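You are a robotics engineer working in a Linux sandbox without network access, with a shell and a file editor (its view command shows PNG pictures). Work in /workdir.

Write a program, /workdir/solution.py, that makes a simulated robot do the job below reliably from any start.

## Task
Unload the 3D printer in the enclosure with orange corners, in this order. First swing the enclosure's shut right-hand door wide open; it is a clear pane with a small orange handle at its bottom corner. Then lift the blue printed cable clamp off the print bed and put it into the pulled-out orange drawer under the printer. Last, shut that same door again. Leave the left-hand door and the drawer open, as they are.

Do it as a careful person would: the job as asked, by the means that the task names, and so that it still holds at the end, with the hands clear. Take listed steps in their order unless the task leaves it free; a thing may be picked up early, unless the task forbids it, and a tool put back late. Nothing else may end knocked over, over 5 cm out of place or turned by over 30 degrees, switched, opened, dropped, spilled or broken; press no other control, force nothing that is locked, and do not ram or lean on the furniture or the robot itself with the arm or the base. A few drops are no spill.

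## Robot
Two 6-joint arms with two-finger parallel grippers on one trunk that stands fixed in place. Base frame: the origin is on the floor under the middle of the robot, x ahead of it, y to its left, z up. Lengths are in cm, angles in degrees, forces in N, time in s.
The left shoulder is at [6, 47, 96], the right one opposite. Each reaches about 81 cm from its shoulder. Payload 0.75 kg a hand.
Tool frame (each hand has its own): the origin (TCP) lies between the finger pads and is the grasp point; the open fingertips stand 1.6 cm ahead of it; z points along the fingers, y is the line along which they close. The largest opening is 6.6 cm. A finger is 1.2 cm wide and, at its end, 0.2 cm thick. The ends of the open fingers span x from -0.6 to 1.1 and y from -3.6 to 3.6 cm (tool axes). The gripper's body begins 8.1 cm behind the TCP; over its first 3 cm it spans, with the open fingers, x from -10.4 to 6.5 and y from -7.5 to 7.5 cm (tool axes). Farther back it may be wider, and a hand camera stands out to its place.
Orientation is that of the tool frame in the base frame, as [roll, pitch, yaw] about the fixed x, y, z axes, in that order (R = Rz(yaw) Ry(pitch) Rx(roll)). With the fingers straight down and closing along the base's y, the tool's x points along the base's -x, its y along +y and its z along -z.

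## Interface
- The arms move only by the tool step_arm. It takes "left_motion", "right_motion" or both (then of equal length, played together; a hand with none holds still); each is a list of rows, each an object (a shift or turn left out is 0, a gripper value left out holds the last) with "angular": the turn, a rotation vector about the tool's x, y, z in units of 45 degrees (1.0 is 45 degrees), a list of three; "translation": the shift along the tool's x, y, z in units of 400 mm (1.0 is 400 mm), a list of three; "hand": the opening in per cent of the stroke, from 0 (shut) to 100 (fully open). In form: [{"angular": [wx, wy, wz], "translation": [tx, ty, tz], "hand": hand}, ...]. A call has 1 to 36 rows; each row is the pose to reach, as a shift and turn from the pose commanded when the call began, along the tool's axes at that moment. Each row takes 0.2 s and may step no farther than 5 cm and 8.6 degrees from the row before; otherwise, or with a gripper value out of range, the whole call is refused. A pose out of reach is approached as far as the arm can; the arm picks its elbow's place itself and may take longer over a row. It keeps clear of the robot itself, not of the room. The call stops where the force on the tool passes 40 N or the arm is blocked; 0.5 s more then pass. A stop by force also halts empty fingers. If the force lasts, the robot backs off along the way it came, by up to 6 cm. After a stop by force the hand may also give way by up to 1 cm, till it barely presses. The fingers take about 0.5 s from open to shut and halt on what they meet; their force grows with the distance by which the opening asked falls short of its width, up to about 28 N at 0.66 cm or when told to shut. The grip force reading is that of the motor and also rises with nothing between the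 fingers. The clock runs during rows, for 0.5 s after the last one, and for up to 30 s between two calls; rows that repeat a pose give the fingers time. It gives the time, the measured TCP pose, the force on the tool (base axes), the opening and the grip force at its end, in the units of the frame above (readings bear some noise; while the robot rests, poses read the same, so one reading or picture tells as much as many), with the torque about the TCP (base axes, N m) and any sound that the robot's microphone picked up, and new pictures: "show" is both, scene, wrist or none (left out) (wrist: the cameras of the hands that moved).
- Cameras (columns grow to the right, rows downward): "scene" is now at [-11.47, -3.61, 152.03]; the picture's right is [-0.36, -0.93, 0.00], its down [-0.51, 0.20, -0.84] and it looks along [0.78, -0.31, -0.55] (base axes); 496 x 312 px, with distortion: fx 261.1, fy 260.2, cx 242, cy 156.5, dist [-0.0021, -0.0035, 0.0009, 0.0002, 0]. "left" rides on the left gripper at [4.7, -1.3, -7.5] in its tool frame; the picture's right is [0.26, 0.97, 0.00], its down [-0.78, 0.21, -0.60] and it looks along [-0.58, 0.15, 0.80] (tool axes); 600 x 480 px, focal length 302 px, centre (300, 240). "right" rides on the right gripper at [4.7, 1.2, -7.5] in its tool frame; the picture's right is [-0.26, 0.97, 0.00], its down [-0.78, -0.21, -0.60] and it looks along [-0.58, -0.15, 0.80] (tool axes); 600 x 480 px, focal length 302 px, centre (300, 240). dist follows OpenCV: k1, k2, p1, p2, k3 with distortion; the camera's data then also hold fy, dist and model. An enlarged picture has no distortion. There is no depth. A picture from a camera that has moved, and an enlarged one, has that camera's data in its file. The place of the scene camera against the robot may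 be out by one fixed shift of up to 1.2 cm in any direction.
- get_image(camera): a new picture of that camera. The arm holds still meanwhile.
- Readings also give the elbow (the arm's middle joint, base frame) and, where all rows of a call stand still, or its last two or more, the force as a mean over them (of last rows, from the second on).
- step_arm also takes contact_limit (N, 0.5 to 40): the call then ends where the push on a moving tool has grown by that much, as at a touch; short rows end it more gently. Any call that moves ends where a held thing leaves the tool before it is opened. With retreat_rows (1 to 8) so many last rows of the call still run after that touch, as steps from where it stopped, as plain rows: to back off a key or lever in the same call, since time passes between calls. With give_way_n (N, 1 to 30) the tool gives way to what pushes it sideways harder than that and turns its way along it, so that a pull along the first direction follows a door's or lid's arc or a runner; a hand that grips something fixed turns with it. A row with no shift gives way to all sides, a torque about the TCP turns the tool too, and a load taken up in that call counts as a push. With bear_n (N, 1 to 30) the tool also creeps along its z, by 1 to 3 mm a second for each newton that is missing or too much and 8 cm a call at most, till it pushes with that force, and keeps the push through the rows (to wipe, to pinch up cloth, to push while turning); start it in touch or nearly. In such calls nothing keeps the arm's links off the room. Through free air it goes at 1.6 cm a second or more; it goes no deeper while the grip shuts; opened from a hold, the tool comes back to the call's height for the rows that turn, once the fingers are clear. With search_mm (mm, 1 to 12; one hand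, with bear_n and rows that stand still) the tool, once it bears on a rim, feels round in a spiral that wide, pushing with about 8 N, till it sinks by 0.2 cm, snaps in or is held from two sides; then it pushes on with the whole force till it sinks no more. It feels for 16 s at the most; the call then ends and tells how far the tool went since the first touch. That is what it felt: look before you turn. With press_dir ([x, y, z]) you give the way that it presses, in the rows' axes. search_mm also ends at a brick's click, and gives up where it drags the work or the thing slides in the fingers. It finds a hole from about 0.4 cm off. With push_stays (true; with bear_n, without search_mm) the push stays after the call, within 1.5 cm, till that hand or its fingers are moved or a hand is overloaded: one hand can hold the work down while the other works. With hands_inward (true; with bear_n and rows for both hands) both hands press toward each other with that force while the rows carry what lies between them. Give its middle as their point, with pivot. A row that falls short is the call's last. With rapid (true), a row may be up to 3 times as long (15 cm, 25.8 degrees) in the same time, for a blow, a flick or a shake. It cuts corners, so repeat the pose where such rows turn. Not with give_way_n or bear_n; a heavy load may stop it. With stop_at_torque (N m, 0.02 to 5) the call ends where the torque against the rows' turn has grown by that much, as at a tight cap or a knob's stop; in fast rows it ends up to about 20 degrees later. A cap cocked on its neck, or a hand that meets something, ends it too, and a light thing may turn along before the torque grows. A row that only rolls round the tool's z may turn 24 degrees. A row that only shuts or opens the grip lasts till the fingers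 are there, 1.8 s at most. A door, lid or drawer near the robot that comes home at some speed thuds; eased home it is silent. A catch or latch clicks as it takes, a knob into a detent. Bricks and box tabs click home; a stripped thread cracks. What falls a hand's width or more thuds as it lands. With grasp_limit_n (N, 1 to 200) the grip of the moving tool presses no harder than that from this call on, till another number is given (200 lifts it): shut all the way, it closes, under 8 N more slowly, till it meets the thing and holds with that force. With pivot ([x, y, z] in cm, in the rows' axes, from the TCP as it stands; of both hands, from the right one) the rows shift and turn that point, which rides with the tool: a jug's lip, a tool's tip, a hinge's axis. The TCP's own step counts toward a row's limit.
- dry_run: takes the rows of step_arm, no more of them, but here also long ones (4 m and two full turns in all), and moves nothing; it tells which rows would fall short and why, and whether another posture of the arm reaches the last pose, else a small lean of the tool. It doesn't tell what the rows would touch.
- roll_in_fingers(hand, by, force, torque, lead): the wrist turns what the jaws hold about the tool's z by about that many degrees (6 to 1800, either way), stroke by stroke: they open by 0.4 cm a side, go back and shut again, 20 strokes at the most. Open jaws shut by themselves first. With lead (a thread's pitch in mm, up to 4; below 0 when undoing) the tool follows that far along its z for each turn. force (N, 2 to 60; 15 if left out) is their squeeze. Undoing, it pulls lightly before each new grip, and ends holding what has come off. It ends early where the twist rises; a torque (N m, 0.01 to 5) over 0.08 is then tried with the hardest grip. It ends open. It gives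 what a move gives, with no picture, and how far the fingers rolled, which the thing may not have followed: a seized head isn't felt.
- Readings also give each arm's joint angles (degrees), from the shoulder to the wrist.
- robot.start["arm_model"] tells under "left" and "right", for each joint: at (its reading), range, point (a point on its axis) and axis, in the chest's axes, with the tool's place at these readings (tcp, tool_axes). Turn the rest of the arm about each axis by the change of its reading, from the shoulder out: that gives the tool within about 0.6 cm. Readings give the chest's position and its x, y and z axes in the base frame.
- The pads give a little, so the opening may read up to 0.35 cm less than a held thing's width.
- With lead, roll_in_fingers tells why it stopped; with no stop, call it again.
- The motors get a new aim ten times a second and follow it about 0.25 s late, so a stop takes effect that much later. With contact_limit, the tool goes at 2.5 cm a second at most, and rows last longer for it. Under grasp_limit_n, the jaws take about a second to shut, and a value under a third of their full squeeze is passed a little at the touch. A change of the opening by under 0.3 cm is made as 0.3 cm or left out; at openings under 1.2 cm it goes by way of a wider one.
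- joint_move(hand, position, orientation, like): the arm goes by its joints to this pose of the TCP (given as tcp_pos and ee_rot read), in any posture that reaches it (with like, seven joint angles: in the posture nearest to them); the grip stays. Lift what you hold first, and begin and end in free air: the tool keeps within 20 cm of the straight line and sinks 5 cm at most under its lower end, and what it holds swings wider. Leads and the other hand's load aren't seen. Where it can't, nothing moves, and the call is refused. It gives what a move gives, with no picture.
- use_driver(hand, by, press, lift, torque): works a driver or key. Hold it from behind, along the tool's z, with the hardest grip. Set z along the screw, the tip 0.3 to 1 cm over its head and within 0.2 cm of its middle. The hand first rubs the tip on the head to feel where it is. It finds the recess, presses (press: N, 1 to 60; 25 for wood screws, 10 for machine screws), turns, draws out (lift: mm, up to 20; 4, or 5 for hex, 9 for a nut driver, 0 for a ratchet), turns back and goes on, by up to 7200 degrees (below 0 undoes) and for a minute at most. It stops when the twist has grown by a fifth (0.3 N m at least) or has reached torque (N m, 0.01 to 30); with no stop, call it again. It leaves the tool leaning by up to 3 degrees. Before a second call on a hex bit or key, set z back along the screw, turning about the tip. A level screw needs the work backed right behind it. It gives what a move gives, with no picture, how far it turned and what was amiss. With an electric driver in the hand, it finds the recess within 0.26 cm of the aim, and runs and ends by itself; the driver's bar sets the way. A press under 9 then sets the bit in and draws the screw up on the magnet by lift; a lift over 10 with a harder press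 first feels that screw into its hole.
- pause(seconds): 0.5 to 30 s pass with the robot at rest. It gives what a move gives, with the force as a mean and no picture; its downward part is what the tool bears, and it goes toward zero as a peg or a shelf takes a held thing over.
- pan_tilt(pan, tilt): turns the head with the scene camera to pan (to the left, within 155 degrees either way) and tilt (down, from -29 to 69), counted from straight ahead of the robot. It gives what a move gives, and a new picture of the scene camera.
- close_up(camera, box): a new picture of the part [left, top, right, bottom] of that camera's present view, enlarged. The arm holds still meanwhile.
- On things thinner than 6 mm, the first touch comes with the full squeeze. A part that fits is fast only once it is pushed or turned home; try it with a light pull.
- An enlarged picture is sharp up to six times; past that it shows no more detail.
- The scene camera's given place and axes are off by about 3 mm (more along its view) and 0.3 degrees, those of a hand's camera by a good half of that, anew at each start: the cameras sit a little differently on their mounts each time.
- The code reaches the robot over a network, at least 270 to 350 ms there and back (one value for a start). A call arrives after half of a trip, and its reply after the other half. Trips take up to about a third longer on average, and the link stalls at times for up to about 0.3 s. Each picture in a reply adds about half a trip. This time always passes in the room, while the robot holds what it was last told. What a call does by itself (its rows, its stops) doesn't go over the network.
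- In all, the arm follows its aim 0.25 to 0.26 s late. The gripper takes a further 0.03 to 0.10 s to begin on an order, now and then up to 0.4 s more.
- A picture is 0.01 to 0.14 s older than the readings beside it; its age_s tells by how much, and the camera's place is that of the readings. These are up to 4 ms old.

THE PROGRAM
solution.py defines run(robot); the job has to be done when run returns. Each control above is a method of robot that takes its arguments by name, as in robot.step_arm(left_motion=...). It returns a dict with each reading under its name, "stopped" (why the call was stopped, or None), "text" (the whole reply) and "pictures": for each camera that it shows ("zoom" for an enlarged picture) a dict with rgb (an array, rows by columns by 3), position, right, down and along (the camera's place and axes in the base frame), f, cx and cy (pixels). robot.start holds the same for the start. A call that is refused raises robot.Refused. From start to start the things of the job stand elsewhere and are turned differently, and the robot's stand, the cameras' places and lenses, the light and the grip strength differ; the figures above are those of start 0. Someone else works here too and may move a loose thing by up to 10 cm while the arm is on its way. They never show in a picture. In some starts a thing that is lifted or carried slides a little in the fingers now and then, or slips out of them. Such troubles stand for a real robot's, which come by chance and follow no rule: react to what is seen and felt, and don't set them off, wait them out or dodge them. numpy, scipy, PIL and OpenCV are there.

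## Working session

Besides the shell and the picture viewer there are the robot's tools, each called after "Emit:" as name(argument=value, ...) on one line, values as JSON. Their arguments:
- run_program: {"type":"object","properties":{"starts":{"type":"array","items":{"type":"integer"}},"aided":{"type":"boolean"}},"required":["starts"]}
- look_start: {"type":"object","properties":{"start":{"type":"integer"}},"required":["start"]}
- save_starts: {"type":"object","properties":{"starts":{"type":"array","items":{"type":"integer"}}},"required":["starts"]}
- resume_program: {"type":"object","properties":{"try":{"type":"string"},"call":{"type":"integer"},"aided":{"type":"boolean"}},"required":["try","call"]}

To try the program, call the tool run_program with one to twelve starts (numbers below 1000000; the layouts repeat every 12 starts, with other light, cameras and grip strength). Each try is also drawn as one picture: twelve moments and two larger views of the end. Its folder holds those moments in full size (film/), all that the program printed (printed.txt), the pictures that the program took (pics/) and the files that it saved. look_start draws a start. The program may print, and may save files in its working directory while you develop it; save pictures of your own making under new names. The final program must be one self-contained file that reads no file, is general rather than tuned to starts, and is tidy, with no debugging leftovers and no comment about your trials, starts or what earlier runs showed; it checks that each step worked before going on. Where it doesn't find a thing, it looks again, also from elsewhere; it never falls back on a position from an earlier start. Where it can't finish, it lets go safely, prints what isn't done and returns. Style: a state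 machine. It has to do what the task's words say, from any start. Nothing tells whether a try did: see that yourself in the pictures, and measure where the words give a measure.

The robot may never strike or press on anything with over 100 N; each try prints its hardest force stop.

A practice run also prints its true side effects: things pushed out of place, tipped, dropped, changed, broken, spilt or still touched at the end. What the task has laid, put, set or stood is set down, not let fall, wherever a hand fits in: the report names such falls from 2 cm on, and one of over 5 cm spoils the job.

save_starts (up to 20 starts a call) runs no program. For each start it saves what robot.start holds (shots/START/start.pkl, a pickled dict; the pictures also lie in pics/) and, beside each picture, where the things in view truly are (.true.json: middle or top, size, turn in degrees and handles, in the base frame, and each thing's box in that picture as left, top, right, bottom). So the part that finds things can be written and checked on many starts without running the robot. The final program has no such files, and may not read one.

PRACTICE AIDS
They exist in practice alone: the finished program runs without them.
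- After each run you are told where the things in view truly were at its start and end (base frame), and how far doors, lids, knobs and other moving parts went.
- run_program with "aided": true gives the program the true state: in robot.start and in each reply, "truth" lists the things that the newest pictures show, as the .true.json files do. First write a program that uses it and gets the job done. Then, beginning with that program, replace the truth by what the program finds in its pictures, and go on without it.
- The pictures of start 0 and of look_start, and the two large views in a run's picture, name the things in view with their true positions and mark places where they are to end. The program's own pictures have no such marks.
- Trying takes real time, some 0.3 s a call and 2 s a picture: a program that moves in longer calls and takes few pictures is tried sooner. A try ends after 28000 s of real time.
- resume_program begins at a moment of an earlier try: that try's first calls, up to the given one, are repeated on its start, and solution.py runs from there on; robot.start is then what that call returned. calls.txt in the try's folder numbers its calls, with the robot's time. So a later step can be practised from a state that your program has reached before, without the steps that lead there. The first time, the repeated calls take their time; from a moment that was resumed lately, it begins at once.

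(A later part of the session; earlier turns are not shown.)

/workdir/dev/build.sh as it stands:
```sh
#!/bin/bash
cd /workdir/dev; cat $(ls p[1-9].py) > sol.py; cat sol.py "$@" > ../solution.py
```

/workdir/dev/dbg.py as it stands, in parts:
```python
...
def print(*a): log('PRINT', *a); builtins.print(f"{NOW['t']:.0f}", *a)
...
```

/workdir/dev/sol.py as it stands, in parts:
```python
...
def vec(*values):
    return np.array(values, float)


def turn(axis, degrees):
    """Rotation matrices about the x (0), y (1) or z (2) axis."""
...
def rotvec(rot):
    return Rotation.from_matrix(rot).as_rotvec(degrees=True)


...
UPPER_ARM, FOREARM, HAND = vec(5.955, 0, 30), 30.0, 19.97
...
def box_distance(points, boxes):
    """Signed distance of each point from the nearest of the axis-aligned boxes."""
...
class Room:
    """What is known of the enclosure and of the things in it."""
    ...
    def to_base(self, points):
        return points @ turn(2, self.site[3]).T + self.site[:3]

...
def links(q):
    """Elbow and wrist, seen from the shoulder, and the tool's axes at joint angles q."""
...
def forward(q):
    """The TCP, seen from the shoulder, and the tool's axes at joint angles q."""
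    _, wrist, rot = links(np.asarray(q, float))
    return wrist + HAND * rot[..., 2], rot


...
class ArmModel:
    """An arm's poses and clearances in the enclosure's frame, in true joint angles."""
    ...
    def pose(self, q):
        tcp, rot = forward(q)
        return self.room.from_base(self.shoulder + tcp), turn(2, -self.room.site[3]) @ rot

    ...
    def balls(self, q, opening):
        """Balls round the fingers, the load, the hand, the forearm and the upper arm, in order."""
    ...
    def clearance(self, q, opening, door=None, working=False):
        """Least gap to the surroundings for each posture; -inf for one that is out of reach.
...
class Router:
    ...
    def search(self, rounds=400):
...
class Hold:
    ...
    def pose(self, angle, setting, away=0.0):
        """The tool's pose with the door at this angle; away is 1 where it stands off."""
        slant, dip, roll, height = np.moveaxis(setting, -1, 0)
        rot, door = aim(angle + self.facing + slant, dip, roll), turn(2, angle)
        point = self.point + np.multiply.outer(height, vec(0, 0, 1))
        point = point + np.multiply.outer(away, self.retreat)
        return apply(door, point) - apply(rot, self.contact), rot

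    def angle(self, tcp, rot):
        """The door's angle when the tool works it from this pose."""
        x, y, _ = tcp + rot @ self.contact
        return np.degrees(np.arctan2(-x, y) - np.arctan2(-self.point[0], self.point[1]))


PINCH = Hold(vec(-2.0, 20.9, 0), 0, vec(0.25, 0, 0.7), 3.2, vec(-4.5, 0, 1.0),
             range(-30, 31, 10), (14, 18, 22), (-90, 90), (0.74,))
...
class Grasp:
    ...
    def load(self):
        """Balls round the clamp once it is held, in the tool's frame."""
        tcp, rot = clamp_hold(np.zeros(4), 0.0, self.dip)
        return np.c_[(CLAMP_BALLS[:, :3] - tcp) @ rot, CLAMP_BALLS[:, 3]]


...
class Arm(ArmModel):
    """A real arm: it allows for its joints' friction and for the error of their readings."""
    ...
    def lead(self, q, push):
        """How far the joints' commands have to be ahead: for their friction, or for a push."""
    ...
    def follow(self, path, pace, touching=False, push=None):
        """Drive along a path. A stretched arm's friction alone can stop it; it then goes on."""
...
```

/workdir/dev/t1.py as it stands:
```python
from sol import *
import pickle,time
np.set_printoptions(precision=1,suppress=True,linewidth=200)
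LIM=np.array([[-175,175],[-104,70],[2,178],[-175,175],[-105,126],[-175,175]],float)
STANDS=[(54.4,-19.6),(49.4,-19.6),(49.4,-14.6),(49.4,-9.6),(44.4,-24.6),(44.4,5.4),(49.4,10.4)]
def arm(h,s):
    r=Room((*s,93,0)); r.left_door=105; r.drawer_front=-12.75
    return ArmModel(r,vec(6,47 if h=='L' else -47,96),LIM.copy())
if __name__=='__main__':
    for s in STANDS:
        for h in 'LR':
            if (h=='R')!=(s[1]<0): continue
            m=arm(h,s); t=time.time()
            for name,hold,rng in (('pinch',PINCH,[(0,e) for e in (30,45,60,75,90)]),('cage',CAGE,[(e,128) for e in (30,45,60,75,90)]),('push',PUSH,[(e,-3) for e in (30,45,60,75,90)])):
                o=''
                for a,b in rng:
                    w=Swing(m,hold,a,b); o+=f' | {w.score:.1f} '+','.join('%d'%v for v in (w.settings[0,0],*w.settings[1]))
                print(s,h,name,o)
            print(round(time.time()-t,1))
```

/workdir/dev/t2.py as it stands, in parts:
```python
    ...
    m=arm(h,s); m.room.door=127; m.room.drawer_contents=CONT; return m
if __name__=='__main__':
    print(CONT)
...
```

```bash
cd /workdir; cut -c1-120 runs/013_start7/printed.txt | head -7; for r in 012_start2 012_start3 012_start8; do echo $r; grep -E ' T-?[0-9]|SOUND|swing' runs/$r/log.txt | cut -c1-170 | sed 's/trim=\[[^]]*\]//'; done
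```

```text
['stopped', 'text', 't', 'left_tcp_pos', 'left_ee_rot', 'left_wrist_force', 'left_mean force', 'left_ft_torque', 'left_g
6 [-2.81 21.06  1.04] [ 9.7  9.5 -2. ] [0.18, -0.54, -0.14] ["right joints allow a turn about the tool's z of: [170.0, -
10 [-2.89 21.07  1.02] [10.5 -5.6 -1.4] [0.4, -0.63, 0.21] ["right joints allow a turn about the tool's z of: [170.0, -1
14 [-2.91 21.08  1.03] [17.1 -3.1  0.2] [0.15, -0.55, -0.04] ["right joints allow a turn about the tool's z of: [170.0, 
18 [-2.92 21.09  1.03] [ 14.9 -16.4   0.9] [0.1, -0.7, -0.34] ["right joints allow a turn about the tool's z of: [170.0,
22 [-2.93 21.1   1.02] [24.7 -7.1 -0.1] [0.01, -0.74, -0.34] ["right joints allow a turn about the tool's z of: [170.0, 
the right arm stopped in row 2 (right hand): the arm was blocked (hand on something outside); the commanded pose is now 
012_start2
   17   swing right [[-10.0, 22.0, -90.0, 0.74], [-20.0, 22.0, -90.0, 0.74]] 1.81 cpu 0.0
   47   r p=[-2.56 21.38  1.1 ] miss=[-0.05 -0.04  0.03] e=53 up=1  F=[14. 12. -2.] w=1.15 T-6.0
   49   r p=[-2.63 21.38  1.1 ] miss=[-0.12 -0.04  0.03] e=53 up=1  F=[16.  2. -3.] w=1.12 T-10.0
   50   r p=[-3.46 21.39  1.1 ] miss=[-0.95 -0.02  0.03] e=53 up=1  F=[12.  1.  2.] w=1.15 T-14.0
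   73   swing right [[0.0, 5.0, 0.0, 6.0], [-36.0, 5.0, 0.0, 6.0]] 2.21 cpu 0.6
  196   swing right [[-36.0, 5.0, 0.0, 6.0], [0.0, 5.0, 0.0, 6.0]] 2.21 cpu 0.6
  228   swing right [[-15.0, 15.0, -90.0, 8.0], [0.0, 15.0, -90.0, 8.0]] 2.38 cpu 0.1
  257   r p=[-2.27 19.35  8.23] miss=[-0.63  0.1  -0.18] e=72 up=1  F=[-22. -22.  -4.] w=0.0 T4.0
  258   r p=[-2.11 19.34  8.24] miss=[-0.46  0.09 -0.18] e=71 up=1  F=[-25. -20.  -5.] w=0.0 T8.0
  260 SOUND ['heard: click'] {'heard': 'click'}
  260   r p=[-1.74 19.17  8.34] miss=[-0.1  -0.08 -0.08] e=71 up=1  F=[-24. -13.  -3.] w=0.0 T12.0
012_start3
   11   swing right [[-10.0, 22.0, -90.0, 0.74], [-20.0, 22.0, -90.0, 0.74]] 1.79 cpu 0.0
   36   r p=[-2.58 21.18  0.94] miss=[-0.03 -0.09 -0.  ] e=51 up=1  F=[  1. -22.  -3.] w=1.12 T-6.0
   37   r p=[-2.63 21.16  0.94] miss=[-0.08 -0.11 -0.  ] e=51 up=1  F=[  6. -25.  -4.] w=1.12 T-10.0
   38   r p=[-2.69 21.2   0.93] miss=[-0.14 -0.07 -0.01] e=51 up=1  F=[ 13. -16.  -3.] w=1.16 T-14.0
   40   r p=[-2.87 21.15  0.91] miss=[-0.32 -0.12 -0.02] e=51 up=1  F=[ 14. -20.  -0.] w=1.16 T-18.0
   41   r p=[-3.57 21.15  0.88] miss=[-1.02 -0.12 -0.06] e=51 up=1  F=[ 10. -28.   1.] w=1.16 T-22.0
   64   swing right [[0.0, 5.0, 0.0, 6.0], [-36.0, 5.0, 0.0, 6.0]] 2.21 cpu 0.6
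  174   swing right [[-27.0, 15.0, 0.0, 6.0], [0.0, 15.0, 0.0, 6.0]] 2.24 cpu 0.6
  206   swing right [[-15.0, 15.0, -90.0, 4.0], [0.0, 15.0, -90.0, 4.0]] 2.3 cpu 0.1
  240   r p=[-2.19 19.22  4.21] miss=[-0.55 -0.03 -0.2 ] e=72 up=1  F=[-22. -23.  -2.] w=0.0 T4.0
  241   r p=[-2.02 19.25  4.24] miss=[-0.38 -0.   -0.17] e=72 up=1  F=[-22. -19.  -2.] w=0.0 T8.0
  243 SOUND ['heard: click'] {'heard': 'click'}
  243   r p=[-1.64 19.12  4.38] miss=[ 0.01 -0.13 -0.03] e=72 up=1  F=[-23. -16.  -1.] w=0.0 T12.0
012_start8
   11   swing right [[-20.0, 22.0, 90.0, 0.74], [-20.0, 22.0, 90.0, 0.74]] 2.15 cpu 0.1
   46   r p=[-2.76 20.96  1.1 ] miss=[-0.06 -0.01  0.01] e=68 up=1  F=[11.  8. -0.] w=1.17 T-6.0
   48   r p=[-2.94 20.95  1.08] miss=[-0.24 -0.02 -0.01] e=68 up=1  F=[16. 10.  1.] w=1.17 T-10.0
   49   r p=[-3.74 20.95  1.08] miss=[-1.04 -0.02 -0.01] e=68 up=1  F=[ 7. -6.  2.] w=1.17 T-14.0
   72   swing right [[0.0, 27.0, 180.0, 6.0], [-45.0, 27.0, 180.0, 6.0]] 1.32 cpu 0.6
```

```bash
cd /workdir/dev; cat > e6.py <<'EOF'


def run(robot):
    np.set_printoptions(precision=2, suppress=True, linewidth=200)
    room = Room((49.87, -9.9, 92.95, 0.09)); arm = Arm(robot, 'right', room); arm.opening = 0
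    arm.offsets = vec(-0.14, -0.05, 0.13, -0.96, 0.11, -0.38)
    q = arm.q
    arm.rising[:] = 1; arm.rising[2] = 0
    tcp, rot = forward(arm.reading + arm.lead(q, None)); arm.command = (tcp, rot)
    a0 = PINCH.angle(*arm.pose(arm.q))
    for force in np.arange(8, 39, 2.5):
        q = arm.q
        try: arm.follow([q, q], 1.0, True, -force * vec(1, np.tan(np.radians(HEAD)), 0))
        except Setback as e: print(e); break
        r = turn(2, 54.7).T @ arm.force
        print(force, round(PINCH.angle(*arm.pose(arm.q)) - a0, 2), arm.pose(arm.q)[0], arm.q, 'F', arm.force, 'rad,tan', r[:2].round(0), arm.reply['right_ft_torque'], arm.width)
        if PINCH.angle(*arm.pose(arm.q)) - a0 > 3: break
HEAD = 30
EOF
./build.sh e6.py
```

```text
(no output)
```

Emit:
resume_program(try="012_start7", call=19)

```text
start 7: the program ran to its end; ended at 49 s after 4 calls; force stops 0; side effects: tower a right door is still touched; picture: runs/014_start7/film.png
truly, at the start (base frame, cm): orange enclosure right door middle [49.4, 1.1, 114.6], turned to 0.0 degrees (shut 0.0, open 130.0); blue cable clamp middle [60.2, 11.7, 100.5], turned 26.0 degrees; orange tool drawer middle [45.3, 2.6, 84.0], slid to 13.0 (shut 0.0, open 16.0); orange enclosure left door middle [39.1, 37.4, 114.6], turned to 105.0 degrees (shut 0.0, open 130.0); orange enclosure printer stop key middle [52.1, 6.2, 95.8], slid to -0.0 (shut 0.0, open 0.2); orange enclosure printer start key middle [53.6, 6.2, 97.4], slid to -0.0 (shut 0.0, open 0.2); orange enclosure printer dial middle [52.7, 18.4, 96.9], turned to -50.0 degrees (shut -50.0, open 50.0); black enclosure left door middle [44.3, -41.1, 123.0], turned to 99.0 degrees (shut 0.0, open 130.0); hex key middle [41.0, 2.8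, 83.3], turned -86.0 degrees; stubby screwdriver middle [47.5, 2.8, 84.7], turned -95.0 degrees; orange enclosure power button middle [49.0, 37.7, 97.9], slid to -0.0 (shut 0.0, open 0.3); black enclosure power button middle [53.6, -40.0, 102.6], slid to -0.0 (shut 0.0, open 0.3); textured steel sheet middle [65.2, 9.9, 99.5], turned -90.0 degrees; orange enclosure print bed middle [66.0, 9.9, 98.9], slid to -15.0 (shut -15.0, open 5.0); pink nozzle label middle [56.4, -37.4, 136.6], turned -90.0 degrees
truly, at the end (base frame, cm): orange enclosure right door middle [48.9, 1.1, 114.6], turned to 2.9 degrees (shut 0.0, open 130.0); blue cable clamp middle [60.2, 11.7, 100.5], turned 26.0 degrees; orange tool drawer middle [45.3, 2.6, 84.0], slid to 13.0 (shut 0.0, open 16.0); orange enclosure printer start key middle [53.6, 6.2, 97.4], slid to -0.0 (shut 0.0, open 0.2); orange enclosure printer dial middle [52.7, 18.4, 96.9], turned to -50.0 degrees (shut -50.0, open 50.0); stubby screwdriver middle [47.5, 2.8, 84.7], turned -95.0 degrees; 0.4 mm nozzle case lid middle [53.9, 17.4, 84.6], turned to -0.0 degrees (shut 0.0, open 150.0); orange nozzle drawer middle [58.3, 20.5, 84.0], slid to 0.0 (shut 0.0, open 16.0); textured steel sheet middle [65.2, 9.9, 99.5], turned -90.0 degrees; orange enclosure print bed middle [66.0, 9.9, 98.9], slid to -15.0 (shut -15.0, open 5.0); orange enclosure power button middle [49.0, 37.7, 97.9], slid to -0.0 (shut 0.0, open 0.3); orange enclosure left door middle [39.1, 37.4, 114.6], turned to 105.0 degrees (shut 0.0, open 130.0); orange enclosure print head middle [75.8, 2.2, 125.2], slid to 7.8 (shut -11.0, open 11.0)
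truly, parts that move: orange enclosure right door turns from 0 (shut) to 130 (open) degrees: 0 at the start, 0 to 2.9 on the way, 2.9 at the end; orange tool drawer slides from 0 (shut) to 160 (open) mm: 130 at the start, 130 to 130 on the way, 130 at the end; orange enclosure left door turns from 0 (shut) to 130 (open) degrees: 105 at the start, 105 to 105 on the way, 105 at the end; orange enclosure printer stop key slides from 0 (shut) to 2 (open) mm: -0 at the start, -0 to -0 on the way, -0 at the end; orange enclosure printer start key slides from 0 (shut) to 2 (open) mm: -0 at the start, -0 to -0 on the way, -0 at the end; orange enclosure printer dial turns from -50 (shut) to 50 (open) degrees: -50 at the start, -50 to -50 on the way, -50 at the end; black enclosure left door turns from 0 (shut) to 130 (open) degrees: 99 at the start, 99 to 99 on the way, 99 at the end; orange enclosure power button slides from 0 (shut) to 3 (open) mm: -0 at the start, -0 to -0 on the way, -0 at the end
8.0 0.28 [-2.87 21.01  1.01] [ 65.51  54.05  50.36 -73.52  43.52  -2.04] F [17.1 24.6 -1.6] rad,tan [30.  0.] [0.09, -0.28, -0.4] 1.23
10.5 0.6 [-2.99 21.02  1.02] [ 65.63  53.93  50.64 -73.83  43.59  -2.2 ] F [19.  21.3 -1.3] rad,tan [28. -3.] [0.4, -0.34, 0.57] 1.23
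13.0 1.8 [-3.44 21.04  0.98] [ 66.17  53.83  50.93 -74.05  44.54  -2.16] F [9.1 7.  0.8] rad,tan [11. -3.] [0.36, -0.54, 0.57] 1.23
15.5 3.0 [-3.88 20.98  0.98] [ 66.6   53.36  51.73 -74.12  45.09  -2.06] F [15.6 12.5  1.8] rad,tan [19. -6.] [0.33, -0.31, 0.53] 1.25
```

```bash
cd /workdir/dev; python3 - <<'EOF'
import pickle,numpy as np
M=pickle.load(open('/workdir/runs/012_start8/log.pkl','rb'))['moves']
m=[m for m in M if round(m['t'])==107][0]
P=(m['path']-m['offsets'])
print(P[::6].round(0))
open('e6.py','w').write('''


def rows_of(arm, qs):
    origin, axes = arm.command
    return [{"translation": ((tcp - origin) @ axes / 40).tolist(), "angular": (rotvec(axes.T @ rot) / 45).tolist()} for tcp, rot in zip(*forward(np.array(qs)))]
def extra(reply): return [l for l in reply['text'].split('\\n') if not l.startswith(('left_', 'right_', 'chest', 'head', 't:'))]
def run(robot):
    np.set_printoptions(precision=1, suppress=True, linewidth=200)
    room = Room((44.4, -24.6, 93, 0)); arm = Arm(robot, 'right', room)
    P = np.array(%s)
    r = robot.dry_run(right_motion=rows_of(arm, P[2::3][:36])); print({k: v for k, v in r.items()})
    arm.follow(P[:12], 1.5); print(arm.q, extra(arm.reply))
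''' % P.round(2).tolist())
EOF
./build.sh e6.py
```

```text
[[ 90. -50. 163. -63.  87. -65.]
 [ 86. -51. 164. -54.  89. -59.]
 [ 81. -51. 161. -52.  89. -55.]
 [ 77. -52. 157. -49.  89. -51.]
 [ 72. -53. 153. -47.  89. -48.]
 [ 68. -54. 149. -44.  88. -44.]
 [ 64. -55. 145. -42.  88. -40.]
 [ 60. -56. 140. -39.  87. -37.]
 [ 55. -57. 136. -37.  87. -33.]
 [ 51. -59. 132. -34.  87. -29.]
 [ 47. -60. 128. -32.  86. -26.]
 [ 42. -59. 127. -29.  87. -23.]
 [ 36. -59. 127. -25.  89. -20.]
 [ 31. -58. 127. -22.  91. -17.]
 [ 26. -58. 126. -18.  92. -14.]
 [ 21. -57. 126. -15.  94. -11.]
 [ 15. -56. 126. -11.  96.  -8.]
 [ 10. -56. 125.  -8.  97.  -4.]
 [  5. -55. 125.  -4.  99.  -1.]
 [ -0. -55. 125.  -1. 101.   1.]]
```

Emit:
resume_program(try="012_start8", call=38)

```text
start 8: the program ran to its end; ended at 108 s after 2 calls; force stops 0; side effects: none; picture: runs/015_start8/film.png
truly, at the start (base frame, cm): orange enclosure right door middle [44.4, -13.9, 114.6], turned to 0.0 degrees (shut 0.0, open 130.0); blue cable clamp middle [58.7, -0.5, 100.5], turned 58.0 degrees; orange tool drawer middle [40.3, -12.4, 84.0], slid to 13.0 (shut 0.0, open 16.0); orange enclosure left door middle [34.1, 22.4, 114.6], turned to 105.0 degrees (shut 0.0, open 130.0); black enclosure left door middle [39.3, -56.1, 123.0], turned to 99.0 degrees (shut 0.0, open 130.0); orange enclosure power button middle [44.0, 22.7, 97.9], slid to -0.0 (shut 0.0, open 0.3); black enclosure power button middle [48.6, -55.0, 102.6], slid to -0.0 (shut 0.0, open 0.3); pink nozzle label middle [51.4, -52.4, 136.6], turned -90.0 degrees; hex key middle [36.0, -12.2, 83.3], turned -86.0 degrees; stubby screwdriver middle [42.5, -12.2, 84.7], turned -95.0 degrees; filament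 feed tube middle [70.3, -20.2, 129.8]; orange enclosure printer dial middle [47.7, 3.4, 96.9], turned to -50.0 degrees (shut -50.0, open 50.0); textured steel sheet middle [60.2, -5.1, 99.5], turned -90.0 degrees
truly, at the end (base frame, cm): orange enclosure right door middle [36.1, -31.3, 114.6], turned to 129.0 degrees (shut 0.0, open 130.0); blue cable clamp middle [58.7, -0.5, 100.5], turned 58.0 degrees; orange tool drawer middle [40.3, -12.4, 84.0], slid to 13.0 (shut 0.0, open 16.0); black enclosure power button middle [48.6, -55.0, 102.6], slid to -0.0 (shut 0.0, open 0.3); orange enclosure left door middle [34.1, 22.4, 114.6], turned to 105.0 degrees (shut 0.0, open 130.0); black enclosure left door middle [39.3, -56.1, 123.0], turned to 99.0 degrees (shut 0.0, open 130.0); print spatula middle [52.3, -51.1, 85.2], turned -90.0 degrees; orange enclosure power button middle [44.0, 22.7, 97.9], slid to -0.0 (shut 0.0, open 0.3); yellow pliers middle [60.0, -51.4, 92.1], turned -90.0 degrees; stubby screwdriver middle [42.5, -12.2, 84.7], turned -95.0 degrees; yellow pliers handle middle [64.9, -51.4, 90.3], turned to 0.0 degrees (shut -14.0, open 0.0); black enclosure printer dial middle [51.9, -74.8, 101.4], turned to -50.0 degrees (shut -50.0, open 50.0); black pliers middle [66.6, -50.0, 92.3], turned -90.0 degrees
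truly, parts that move: orange enclosure right door turns from 0 (shut) to 130 (open) degrees: 0 at the start, 0 to 129 on the way, 129 at the end; orange tool drawer slides from 0 (shut) to 160 (open) mm: 130 at the start, 130 to 130 on the way, 130 at the end; orange enclosure left door turns from 0 (shut) to 130 (open) degrees: 105 at the start, 105 to 105 on the way, 105 at the end; black enclosure left door turns from 0 (shut) to 130 (open) degrees: 99 at the start, 99 to 99 on the way, 99 at the end; orange enclosure power button slides from 0 (shut) to 3 (open) mm: -0 at the start, -0 to -0 on the way, -0 at the end; black enclosure power button slides from 0 (shut) to 3 (open) mm: -0 at the start, -0 to -0 on the way, -0 at the end; orange enclosure printer dial turns from -50 (shut) to 50 (open) degrees: -50 at the start, -50 to -50 on the way, -50 at the end; orange enclosure print bed slides from -150 (shut) to 50 (open) mm: -150 at the start, -150 to -150 on the way, -150 at the end
{'stopped': None, 'text': "right hand would fall short: row 1, 2, 3, 4, 5, 6, 7, 8 (row 1: the arm would meet the robot's body; short by 0.4 cm and 1.0 degrees; another posture of the arm reaches the last pose)", 'right hand would fall short': "row 1, 2, 3, 4, 5, 6, 7, 8 (row 1: the arm would meet the robot's body; short by 0.4 cm and 1.0 degrees; another posture of the arm reaches the last pose)", 'pictures': {}}
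[ 90.4 -50.5 163.5 -61.5  87.8 -63.1] ["right hand out of reach, approached as far as the arm can: row 1 (row 1: the arm would meet the robot's body; short by 0.4 cm and 1.0 degrees)", "right joints allow a turn about the tool's z of: [0.0, 0.0]"]
```

```bash
cd /workdir/dev; cat > e7.py <<'EOF'


def rows_of(arm, qs):
    origin, axes = arm.command
    return [{"translation": ((tcp - origin) @ axes / 40).tolist(), "angular": (rotvec(axes.T @ rot) / 45).tolist()} for tcp, rot in zip(*forward(np.array(qs)))]
def run(robot):
    import pickle
    room = Room((300, 0, 93, 0)); arms = [Arm(robot, h, room) for h in ('left', 'right')]
    home = vec(0, -45, 115, 0, 100, 0)
    for a in arms: a.follow([a.q, home], 4.)
    rng = np.random.default_rng(1); out = []
    for k in range(900):
        arm = arms[k % 2]; side = -1 if k % 2 == 0 else 1
        while True:
            t = rng.uniform((-10, -65, 70, -120, 14, -165), (125, 50, 170, 120, 118, 165)); t[0] *= side
            mid = vec(t[0] * rng.uniform(.3, 1), -30, 105, t[3] * .7, t[4], t[5] * .8)
            path = np.r_[np.linspace(arm.q, mid, 11)[1:], np.linspace(mid, t, 27)[1:]]
            w = links(path)[1]; rad = (w[:, 0] * np.cos(np.radians(path[:, 0])) + w[:, 1] * np.sin(np.radians(path[:, 0])))
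            rel = np.linalg.norm(rotvec(arm.command[1].T @ forward(path)[1]), axis=1)
            if rad.min() > 2 and rel.max() < 175: break
        try: text = robot.dry_run(**{arm.hand + '_motion': rows_of(arm, path)})['text']
        except robot.Refused as e: text = 'REFUSED ' + str(e)
        out.append((arm.hand, path, text))
    pickle.dump(out, open('dry.pkl', 'wb'))
EOF
./build.sh e7.py
```

```text
(no output)
```

Emit:
run_program(starts=[0], aided=true)

```text
start 0: the program ran to its end; ended at 298 s after 902 calls; force stops 0; side effects: none; picture: runs/016_start0/film.png
truly, at the start (base frame, cm): orange enclosure right door middle [54.4, -8.9, 114.6], turned to 0.0 degrees (shut 0.0, open 130.0); blue cable clamp middle [63.0, 4.1, 100.5], turned -105.0 degrees; orange tool drawer middle [50.3, -7.4, 84.0], slid to 13.0 (shut 0.0, open 16.0); orange enclosure left door middle [44.1, 27.4, 114.6], turned to 105.0 degrees (shut 0.0, open 130.0); orange enclosure power button middle [54.0, 27.7, 97.9], slid to -0.0 (shut 0.0, open 0.3); black enclosure left door middle [49.3, -51.1, 123.0], turned to 99.0 degrees (shut 0.0, open 130.0); hex key middle [46.0, -7.2, 83.3], turned -86.0 degrees; stubby screwdriver middle [52.5, -7.2, 84.7], turned -95.0 degrees
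truly, at the end (base frame, cm): orange enclosure right door middle [54.4, -8.9, 114.6], turned to 0.0 degrees (shut 0.0, open 130.0); blue cable clamp middle [63.0, 4.1, 100.5], turned -105.0 degrees; orange tool drawer middle [50.3, -7.4, 84.0], slid to 13.0 (shut 0.0, open 16.0); orange enclosure left door middle [44.1, 27.4, 114.6], turned to 105.0 degrees (shut 0.0, open 130.0); black enclosure left door middle [49.3, -51.1, 123.0], turned to 99.0 degrees (shut 0.0, open 130.0); black enclosure power button middle [58.6, -50.0, 102.6], slid to -0.0 (shut 0.0, open 0.3); orange enclosure power button middle [54.0, 27.7, 97.9], slid to -0.0 (shut 0.0, open 0.3)
truly, parts that move: orange enclosure right door turns from 0 (shut) to 130 (open) degrees: 0 at the start, 0 to 0 on the way, 0 at the end; orange tool drawer slides from 0 (shut) to 160 (open) mm: 130 at the start, 130 to 130 on the way, 130 at the end; orange enclosure left door turns from 0 (shut) to 130 (open) degrees: 105 at the start, 105 to 105 on the way, 105 at the end; orange enclosure power button slides from 0 (shut) to 3 (open) mm: -0 at the start, -0 to -0 on the way, -0 at the end; black enclosure left door turns from 0 (shut) to 130 (open) degrees: 99 at the start, 99 to 99 on the way, 99 at the end; black enclosure power button slides from 0 (shut) to 3 (open) mm: -0 at the start, -0 to -0 on the way, -0 at the end
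```

```bash
cd /workdir/dev; cat > d1.py <<'EOF'
from sol import *
import pickle,re,collections
np.set_printoptions(precision=0,suppress=True,linewidth=200)
D=pickle.load(open('/workdir/runs/016_start0/dry.pkl','rb'))
C=collections.Counter(); good=[];bad=[]
for h,p,t in D:
    m=re.search(r'\(row (\d+): ([^;]*);',t)
    C[re.sub(r'[\d.]+','#',m.group(2)) if m else t[:60]]+=1
    if t.startswith('REFUSED'): continue
    k=int(m.group(1))-1 if m else len(p)
    good+= [(h,q) for q in p[:k]]
    if m: bad.append((h,p[k],m.group(2),p[k-1]))
def feats(h,q):
    e,w,R=links(q); tcp=w+HAND*R[:,2]; rad=w@turn(2,q[0])[:,0]
    return f'{h[0]} {q} wr {rad:.0f} wz {w[2]:.0f} tcp {tcp*vec(1,1 if h=="right" else -1,1)}'
if __name__=='__main__':
    print(C,len(good))
    for r in {b[2] for b in bad}:
        print(r)
        for b in [b for b in bad if b[2]==r][:22]: print('  ',feats(b[0],b[1]))
EOF
python3 d1.py
```

```text
Counter({'every row is in reach': 660, "the arm would meet the robot's body": 219, 'joint # at its end (# is at the shoulder)': 18, 'the arm is stretched': 2, 'joint #, # at its end (# is at the shoulder)': 1}) 30578
joint 5 at its end (1 is at the shoulder)
   l [-80. -30. 105.  12.  22. 110.] wr 19 wz 37 tcp [ 8. 38. 34.]
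   r [  76.  -30.  105.  -81.   58. -100.] wr 19 wz 37 tcp [23. 25. 37.]
   l [-50. -30. 105. -72.  95. 132.] wr 19 wz 37 tcp [-2. 27. 30.]
   r [  40.  -30.  105.  -39.   24. -128.] wr 19 wz 37 tcp [33. 21. 35.]
   l [-107.  -30.  105.   33.   34.   82.] wr 19 wz 37 tcp [-5. 38. 32.]
   r [  72.  -32.  106.  -75.   72. -115.] wr 18 wz 37 tcp [25. 18. 34.]
   l [-63. -33. 107.  61.  31. 101.] wr 17 wz 37 tcp [24. 27. 36.]
   r [123. -30. 105. -12.  43. -69.] wr 19 wz 37 tcp [-17.  32.  27.]
   r [ 76. -32. 106. -67.  40. -90.] wr 18 wz 37 tcp [20. 30. 36.]
joint 5, 6 at its end (1 is at the shoulder)
   l [-52. -30. 105. -32. 115. 128.] wr 19 wz 37 tcp [ 2. 18. 20.]
the arm is stretched
   l [-43. -30. 105.  68.  23. 110.] wr 19 wz 37 tcp [32. 20. 39.]
   l [-50. -30. 105.  62.  14. 104.] wr 19 wz 37 tcp [28. 26. 40.]
joint 6 at its end (1 is at the shoulder)
   l [-77. -32. 106. -25.  66. 117.] wr 18 wz 37 tcp [-1. 31. 23.]
   r [  79.  -32.  106.  -10.   39. -110.] wr 18 wz 37 tcp [ 9. 35. 29.]
   l [-77. -32. 106.  26.  38. 113.] wr 18 wz 37 tcp [13. 34. 30.]
   l [-72. -32. 106.  37.  58. 114.] wr 18 wz 37 tcp [20. 27. 27.]
   r [  83.  -32.  106.  -23.   64. -106.] wr 18 wz 37 tcp [10. 30. 23.]
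   r [  78.  -30.  105.  -30.   66. -112.] wr 19 wz 37 tcp [15. 28. 23.]
   l [-88. -30. 105.  -2.  42. 107.] wr 19 wz 37 tcp [ 1. 37. 28.]
   r [  79.  -30.  105.  -18.   89. -115.] wr 19 wz 37 tcp [11. 23. 18.]
   l [-80. -30. 105.  67.  73. 111.] wr 19 wz 37 tcp [22. 23. 31.]
the arm would meet the robot's body
   l [-68. -35. 152.   2.  67.  83.] wr 14 wz 14 tcp [ 5. 12. -6.]
   l [ -10.  -13.  149.  -17.   75. -151.] wr 20 wz 9 tcp [ 9.  7. -7.]
   r [ 87.   5. 136.  34.  40.  81.] wr 27 wz 6 tcp [ -6.  29. -12.]
   l [-41.  17. 134. -16. 104.  43.] wr 29 wz 1 tcp [ 4. 11. -4.]
   r [ 48.  -3. 146.  52.  52. -17.] wr 22 wz 6 tcp [  5.  24. -10.]
   r [ 92.  22. 143.  23. 109.  62.] wr 25 wz -3 tcp [-7.  6. -1.]
   r [121.   1. 134.   5.  46. -33.] wr 28 wz 9 tcp [-15.  23. -11.]
   l [-15.  27. 135. -31.  81. -37.] wr 28 wz -5 tcp [ 10.  13. -13.]
   l [ -71.   25.  132.  -33.   93. -155.] wr 30 wz -3 tcp [-6. 17. -9.]
   l [ -2.  40. 142. -38.  28. -37.] wr 23 wz -11 tcp [ 14.   6. -28.]
   l [-113.    7.  135.  -78.   16. -140.] wr 28 wz 5 tcp [-20.  33. -11.]
   r [  68.   27.  105.   57.   21. -105.] wr 41 wz 4 tcp [ 14.  51. -11.]
   l [-111.    8.   88.  -14.   60.   43.] wr 40 wz 26 tcp [-21.  44.   8.]
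   l [-24.  21. 147.  32.  43.  65.] wr 22 wz -4 tcp [ 16.  -1. -20.]
   l [-70.  -5. 149. -69.  25. -34.] wr 21 wz 6 tcp [  3.  30. -10.]
   l [ -39.   -1.  163. -120.   31.   73.] wr 15 wz 2 tcp [ 14.  23. -13.]
   r [ 39.  20. 148.  29. 116.  73.] wr 22 wz -3 tcp [-2. 10.  2.]
   l [-108.  -33.  156.  -25.   66. -101.] wr 14 wz 12 tcp [-11.   9.  -6.]
   l [ -91.   36.   94.  -78.   50. -135.] wr 45 wz 2 tcp [-16.  53.  -9.]
   r [ 86.   5. 139. -11.  90. -21.] wr 26 wz 5 tcp [ 5. 10. -6.]
   l [-71.  10. 129. -44.  38.  81.] wr 31 wz 6 tcp [  3.  35. -12.]
   r [115.  22.  76.  -6.  75. 124.] wr 46 wz 21 tcp [-18.  45.   2.]
```

```bash
cd /workdir/dev; cat > d2.py <<'EOF'
from d1 import *
from t1 import LIM
np.set_printoptions(precision=1,suppress=True,linewidth=200)
room=Room((300,0,93,0))
M={h:ArmModel(room,vec(6,47 if h=='left' else -47,96),LIM.copy()) for h in ('left','right')}
B=[b for b in bad if 'body' in b[2]]
def pts(items):
    P=[]
    for h in M:
        q=np.array([i[1] for i in items if i[0]==h]); c,r=M[h].balls(q,6.6); c=room.to_base(c); 
        if h=='left': c=c*vec(1,-1,1)
        P.append((q,c,M[h].clearance(q,6.6)))
    return [np.concatenate(a) for a in zip(*P)],r
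(gq,gc,gg),R=pts(good); (bq,bc,bg),_=pts(B)
if __name__=='__main__':
    print('model gap of bad',np.sort(bg)[::-1][:60]); print('good: share with gap<0,1.5,3',[(gg<t).mean() for t in (0,1.5,3)])
    for k in np.argsort(-bg)[:25]:
        low=(bc[k][:,2]-R).argmin(); sh=np.linalg.norm(bc[k][:20,:2]-vec(6,-47),axis=1)-R[:20]; j=sh.argmin()
        print(bq[k].round(0),'gap %.1f'%bg[k],'lowest',low,bc[k][low],'nearest axis',j,bc[k][j],'%.1f'%sh[j])
EOF
python3 d2.py
```

```text
model gap of bad [5.1 4.5 3.3 3.2 2.9 2.9 2.9 2.8 2.7 2.7 2.5 2.4 2.4 2.4 2.4 2.3 2.3 2.3 2.2 2.1 2.1 2.1 2.1 2.  2.  2.  2.  2.  1.9 1.9 1.9 1.8 1.8 1.7 1.6 1.6 1.5 1.4 1.4 1.4 1.3 1.3 1.2 1.2 1.1 1.1 1.  1.  1.
 1.  1.  0.9 0.9 0.7 0.7 0.7 0.5 0.4 0.4 0.3]
good: share with gap<0,1.5,3 [np.float64(0.02380796651187128), np.float64(0.03626790502975996), np.float64(0.053960363660147816)]
[-121.  -24.  147.  -29.   97.  -99.] gap 5.1 lowest 38 [  6. -47.  96.] nearest axis 14 [ -3.  -43.1 105.8] 7.4
[-111.    6.  170.  -89.  112.   42.] gap 4.5 lowest 15 [-10.4 -35.5  93.5] nearest axis 18 [ -1.1 -37.7  96.6] 8.5
[-32.  -2. 157. -61. 101. -41.] gap 3.3 lowest 15 [ 11.6 -35.8  91. ] nearest axis 14 [  8.3 -37.1 100.5] 7.8
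[-108.  -33.  156.  -25.   66. -101.] gap 3.2 lowest 5 [ -5.3 -35.4  87.7] nearest axis 15 [  6.4 -37.2  96.8] 6.9
[ 81. -35. 162.  64. 112.  44.] gap 2.9 lowest 38 [  6. -47.  96.] nearest axis 10 [ -0.2 -45.1 104.7] 4.1
[  -5.   29.  168.  115.  100. -152.] gap 2.9 lowest 10 [ 26.5 -40.1  87.4] nearest axis 18 [ 18.8 -44.9  90.8] 9.8
[-110.    9.  141.   17.  100. -101.] gap 2.9 lowest 9 [  5.7 -30.8  89.6] nearest axis 0 [  9.2 -40.5  95. ] 6.7
[ -2.  32. 128. -15. 105. -17.] gap 2.8 lowest 15 [ 28.2 -48.3  81.5] nearest axis 0 [ 15.8 -49.6  89.6] 9.6
[  7. -10. 142.   4.  82. 124.] gap 2.7 lowest 0 [ 19.3 -45.4  87.2] nearest axis 5 [ 14.4 -42.2  90.6] 9.2
[ -94.  -48.  151.  -22.  103. -112.] gap 2.7 lowest 38 [  6. -47.  96.] nearest axis 15 [  9.6 -43.1 104.5] 2.4
[-41.  17. 134. -16. 104.  43.] gap 2.5 lowest 15 [ 17.9 -25.5  89.7] nearest axis 0 [ 10.6 -38.5  89.4] 9.2
[  0.  13. 154. -59.  86.  33.] gap 2.4 lowest 15 [ 26.2 -37.2  87.2] nearest axis 14 [ 16.6 -40.   88.8] 10.3
[ -4.   4. 164. -61.  79. 137.] gap 2.4 lowest 19 [ 13.8 -55.5  87.8] nearest axis 10 [ 10.1 -55.6  95.8] 7.2
[117. -47. 159. -44.  92. 113.] gap 2.4 lowest 38 [  6. -47.  96.] nearest axis 10 [ 11.  -43.  102.9] 4.0
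[ 93. -56. 165. -15.  59.  52.] gap 2.4 lowest 0 [  7.3 -33.2  87.6] nearest axis 18 [  6.3 -39.3 104.6] 4.5
[ 57. -30. 150.   1.  76. 149.] gap 2.3 lowest 0 [ 14.5 -38.3  88.8] nearest axis 15 [ 12.9 -43.6 102.6] 4.8
[ 33.  29. 168. -86. 112. 124.] gap 2.3 lowest 20 [ 15.1 -41.2  90.6] nearest axis 18 [ 17.  -43.8  91.9] 8.3
[-90.  12. 155. -51. 118.  14.] gap 2.3 lowest 15 [ -4.6 -33.8  90.8] nearest axis 14 [  1.1 -40.   96.4] 6.1
[-68. -35. 152.   2.  67.  83.] gap 2.2 lowest 0 [ 13.2 -32.5  89. ] nearest axis 10 [  8.8 -39.5  99.4] 5.6
[ 66.   1. 160. -50.  91.  67.] gap 2.1 lowest 14 [ 16.5 -41.6  89.9] nearest axis 19 [ 12.9 -44.8  94.7] 5.8
[-21. -15. 142. -10.  95. -52.] gap 2.1 lowest 38 [  6. -47.  96.] nearest axis 0 [ 10.5 -43.5  94.7] 5.2
[ 92.  22. 143.  23. 109.  62.] gap 2.1 lowest 15 [  8.3 -33.8  89. ] nearest axis 5 [ -0.2 -42.6  97.6] 7.1
[ 86. -55. 146.  30. 111.  11.] gap 2.1 lowest 38 [  6. -47.  96.] nearest axis 9 [  4.6 -44.1 104.4] 1.1
[ 62.  15. 137. -21.  94.  38.] gap 2.0 lowest 15 [ 24.7 -29.6  88.5] nearest axis 0 [ 15.  -40.8  86.7] 10.5
[-71. -24. 144.  -9. 100. -10.] gap 2.0 lowest 38 [  6. -47.  96.] nearest axis 0 [  7.9 -42.1  95. ] 4.7
```

```bash
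cd /workdir/dev; cat > d3.py <<'EOF'
from d2 import *
from scipy.optimize import minimize
T=19
def keepq(q,c): return np.abs(q[:,0])<105
gk=keepq(gq,gc)&(gg<9); bk=keepq(bq,bc)
G,Bc=gc[gk],bc[bk]; print(len(G),len(Bc))
def gaps(p,c):
    top,front,x0,x1,w,ft,ur,fr=p
    t=c[:,:T]; 
    beam=(box_distance(c[:,:T+8],[(-20,front,-62,62,0,top)])-R[:T+8]).min(1)
    foot=(box_distance(t,[(x0,x1,-47-w,-47+w,0,ft)])-R[:T]).min(1)
    d=np.linalg.norm(t[:,:,None]-c[:,None,-8:],axis=-1)-R[:T,None]-ur
    f=np.linalg.norm(t[:,:,None]-c[:,None,T+5:T+11],axis=-1)-R[:T,None]-fr
    return np.array([beam,foot,d.min((1,2)),f.min((1,2))])
def cost(p):
    b=gaps(p,Bc).min(0); g=gaps(p,G).min(0)
    return 8*np.log1p(np.exp(3*b)).sum()+np.log1p(np.exp(-3*g)).clip(0,6).sum()
print(len(R))
r=minimize(cost,[86,22,-4,14,8,99,5,3],method='Powell',options=dict(maxfev=900,xtol=.05,ftol=1e-3)); p=r.x; print(p,r.fun)
b=gaps(p,Bc); g=gaps(p,G).min(0); print(np.sort(b.min(0))[::-1][:20], np.bincount(b.argmin(0))); print('good below 0,-1,-2',[(g<t).sum() for t in (0,-1,-2)])
for k in np.argsort(-b.min(0))[:6]: print(bq[bk][k],b[:,k])
q=np.array([[90.3,-50.4,163.5,-61.3,87.7,-62.4],[69.2,-35.1,157.2,-73.6,66,-64]]); c=room.to_base(M['right'].balls(q,6.6)[0]); print(gaps(p,c).T)
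EOF
python3 d3.py
```

```text
29714 185
39
[83.8 17.8  0.2 15.7  9.4 90.8  6.   3.9] 649.621326661585
[ 7.3  0.4  0.4  0.2  0.1  0.   0.  -0.  -0.1 -0.1 -0.1 -0.2 -0.2 -0.2 -0.2 -0.2 -0.2 -0.2 -0.2 -0.3] [121  42  21   1]
good below 0,-1,-2 [np.int64(121), np.int64(22), np.int64(6)]
[-95.5   7.8  98.3 -94.5  53.8  62.8] [25.4 36.9 23.4  7.3]
[  7.8  -5.7 141.2  -2.7  88.  112.9] [3.2 0.4 1.7 5.5]
[-12.7 -17.  153.9  30.5  66.7  -9.4] [1.3 0.4 4.7 6.7]
[ -9.8   1.6 141.6  -8.6 104.3  28.7] [7.5 0.9 0.2 4.6]
[102.7  -8.3 145.2 -11.4  72.  139.6] [1.2 0.1 4.2 6.4]
[ -94.1  -47.8  150.9  -22.   102.7 -112.4] [10.1  3.4  0.   4.7]
[[9.6 2.6 0.2 5.6]
 [9.8 3.3 6.1 6.7]]
```

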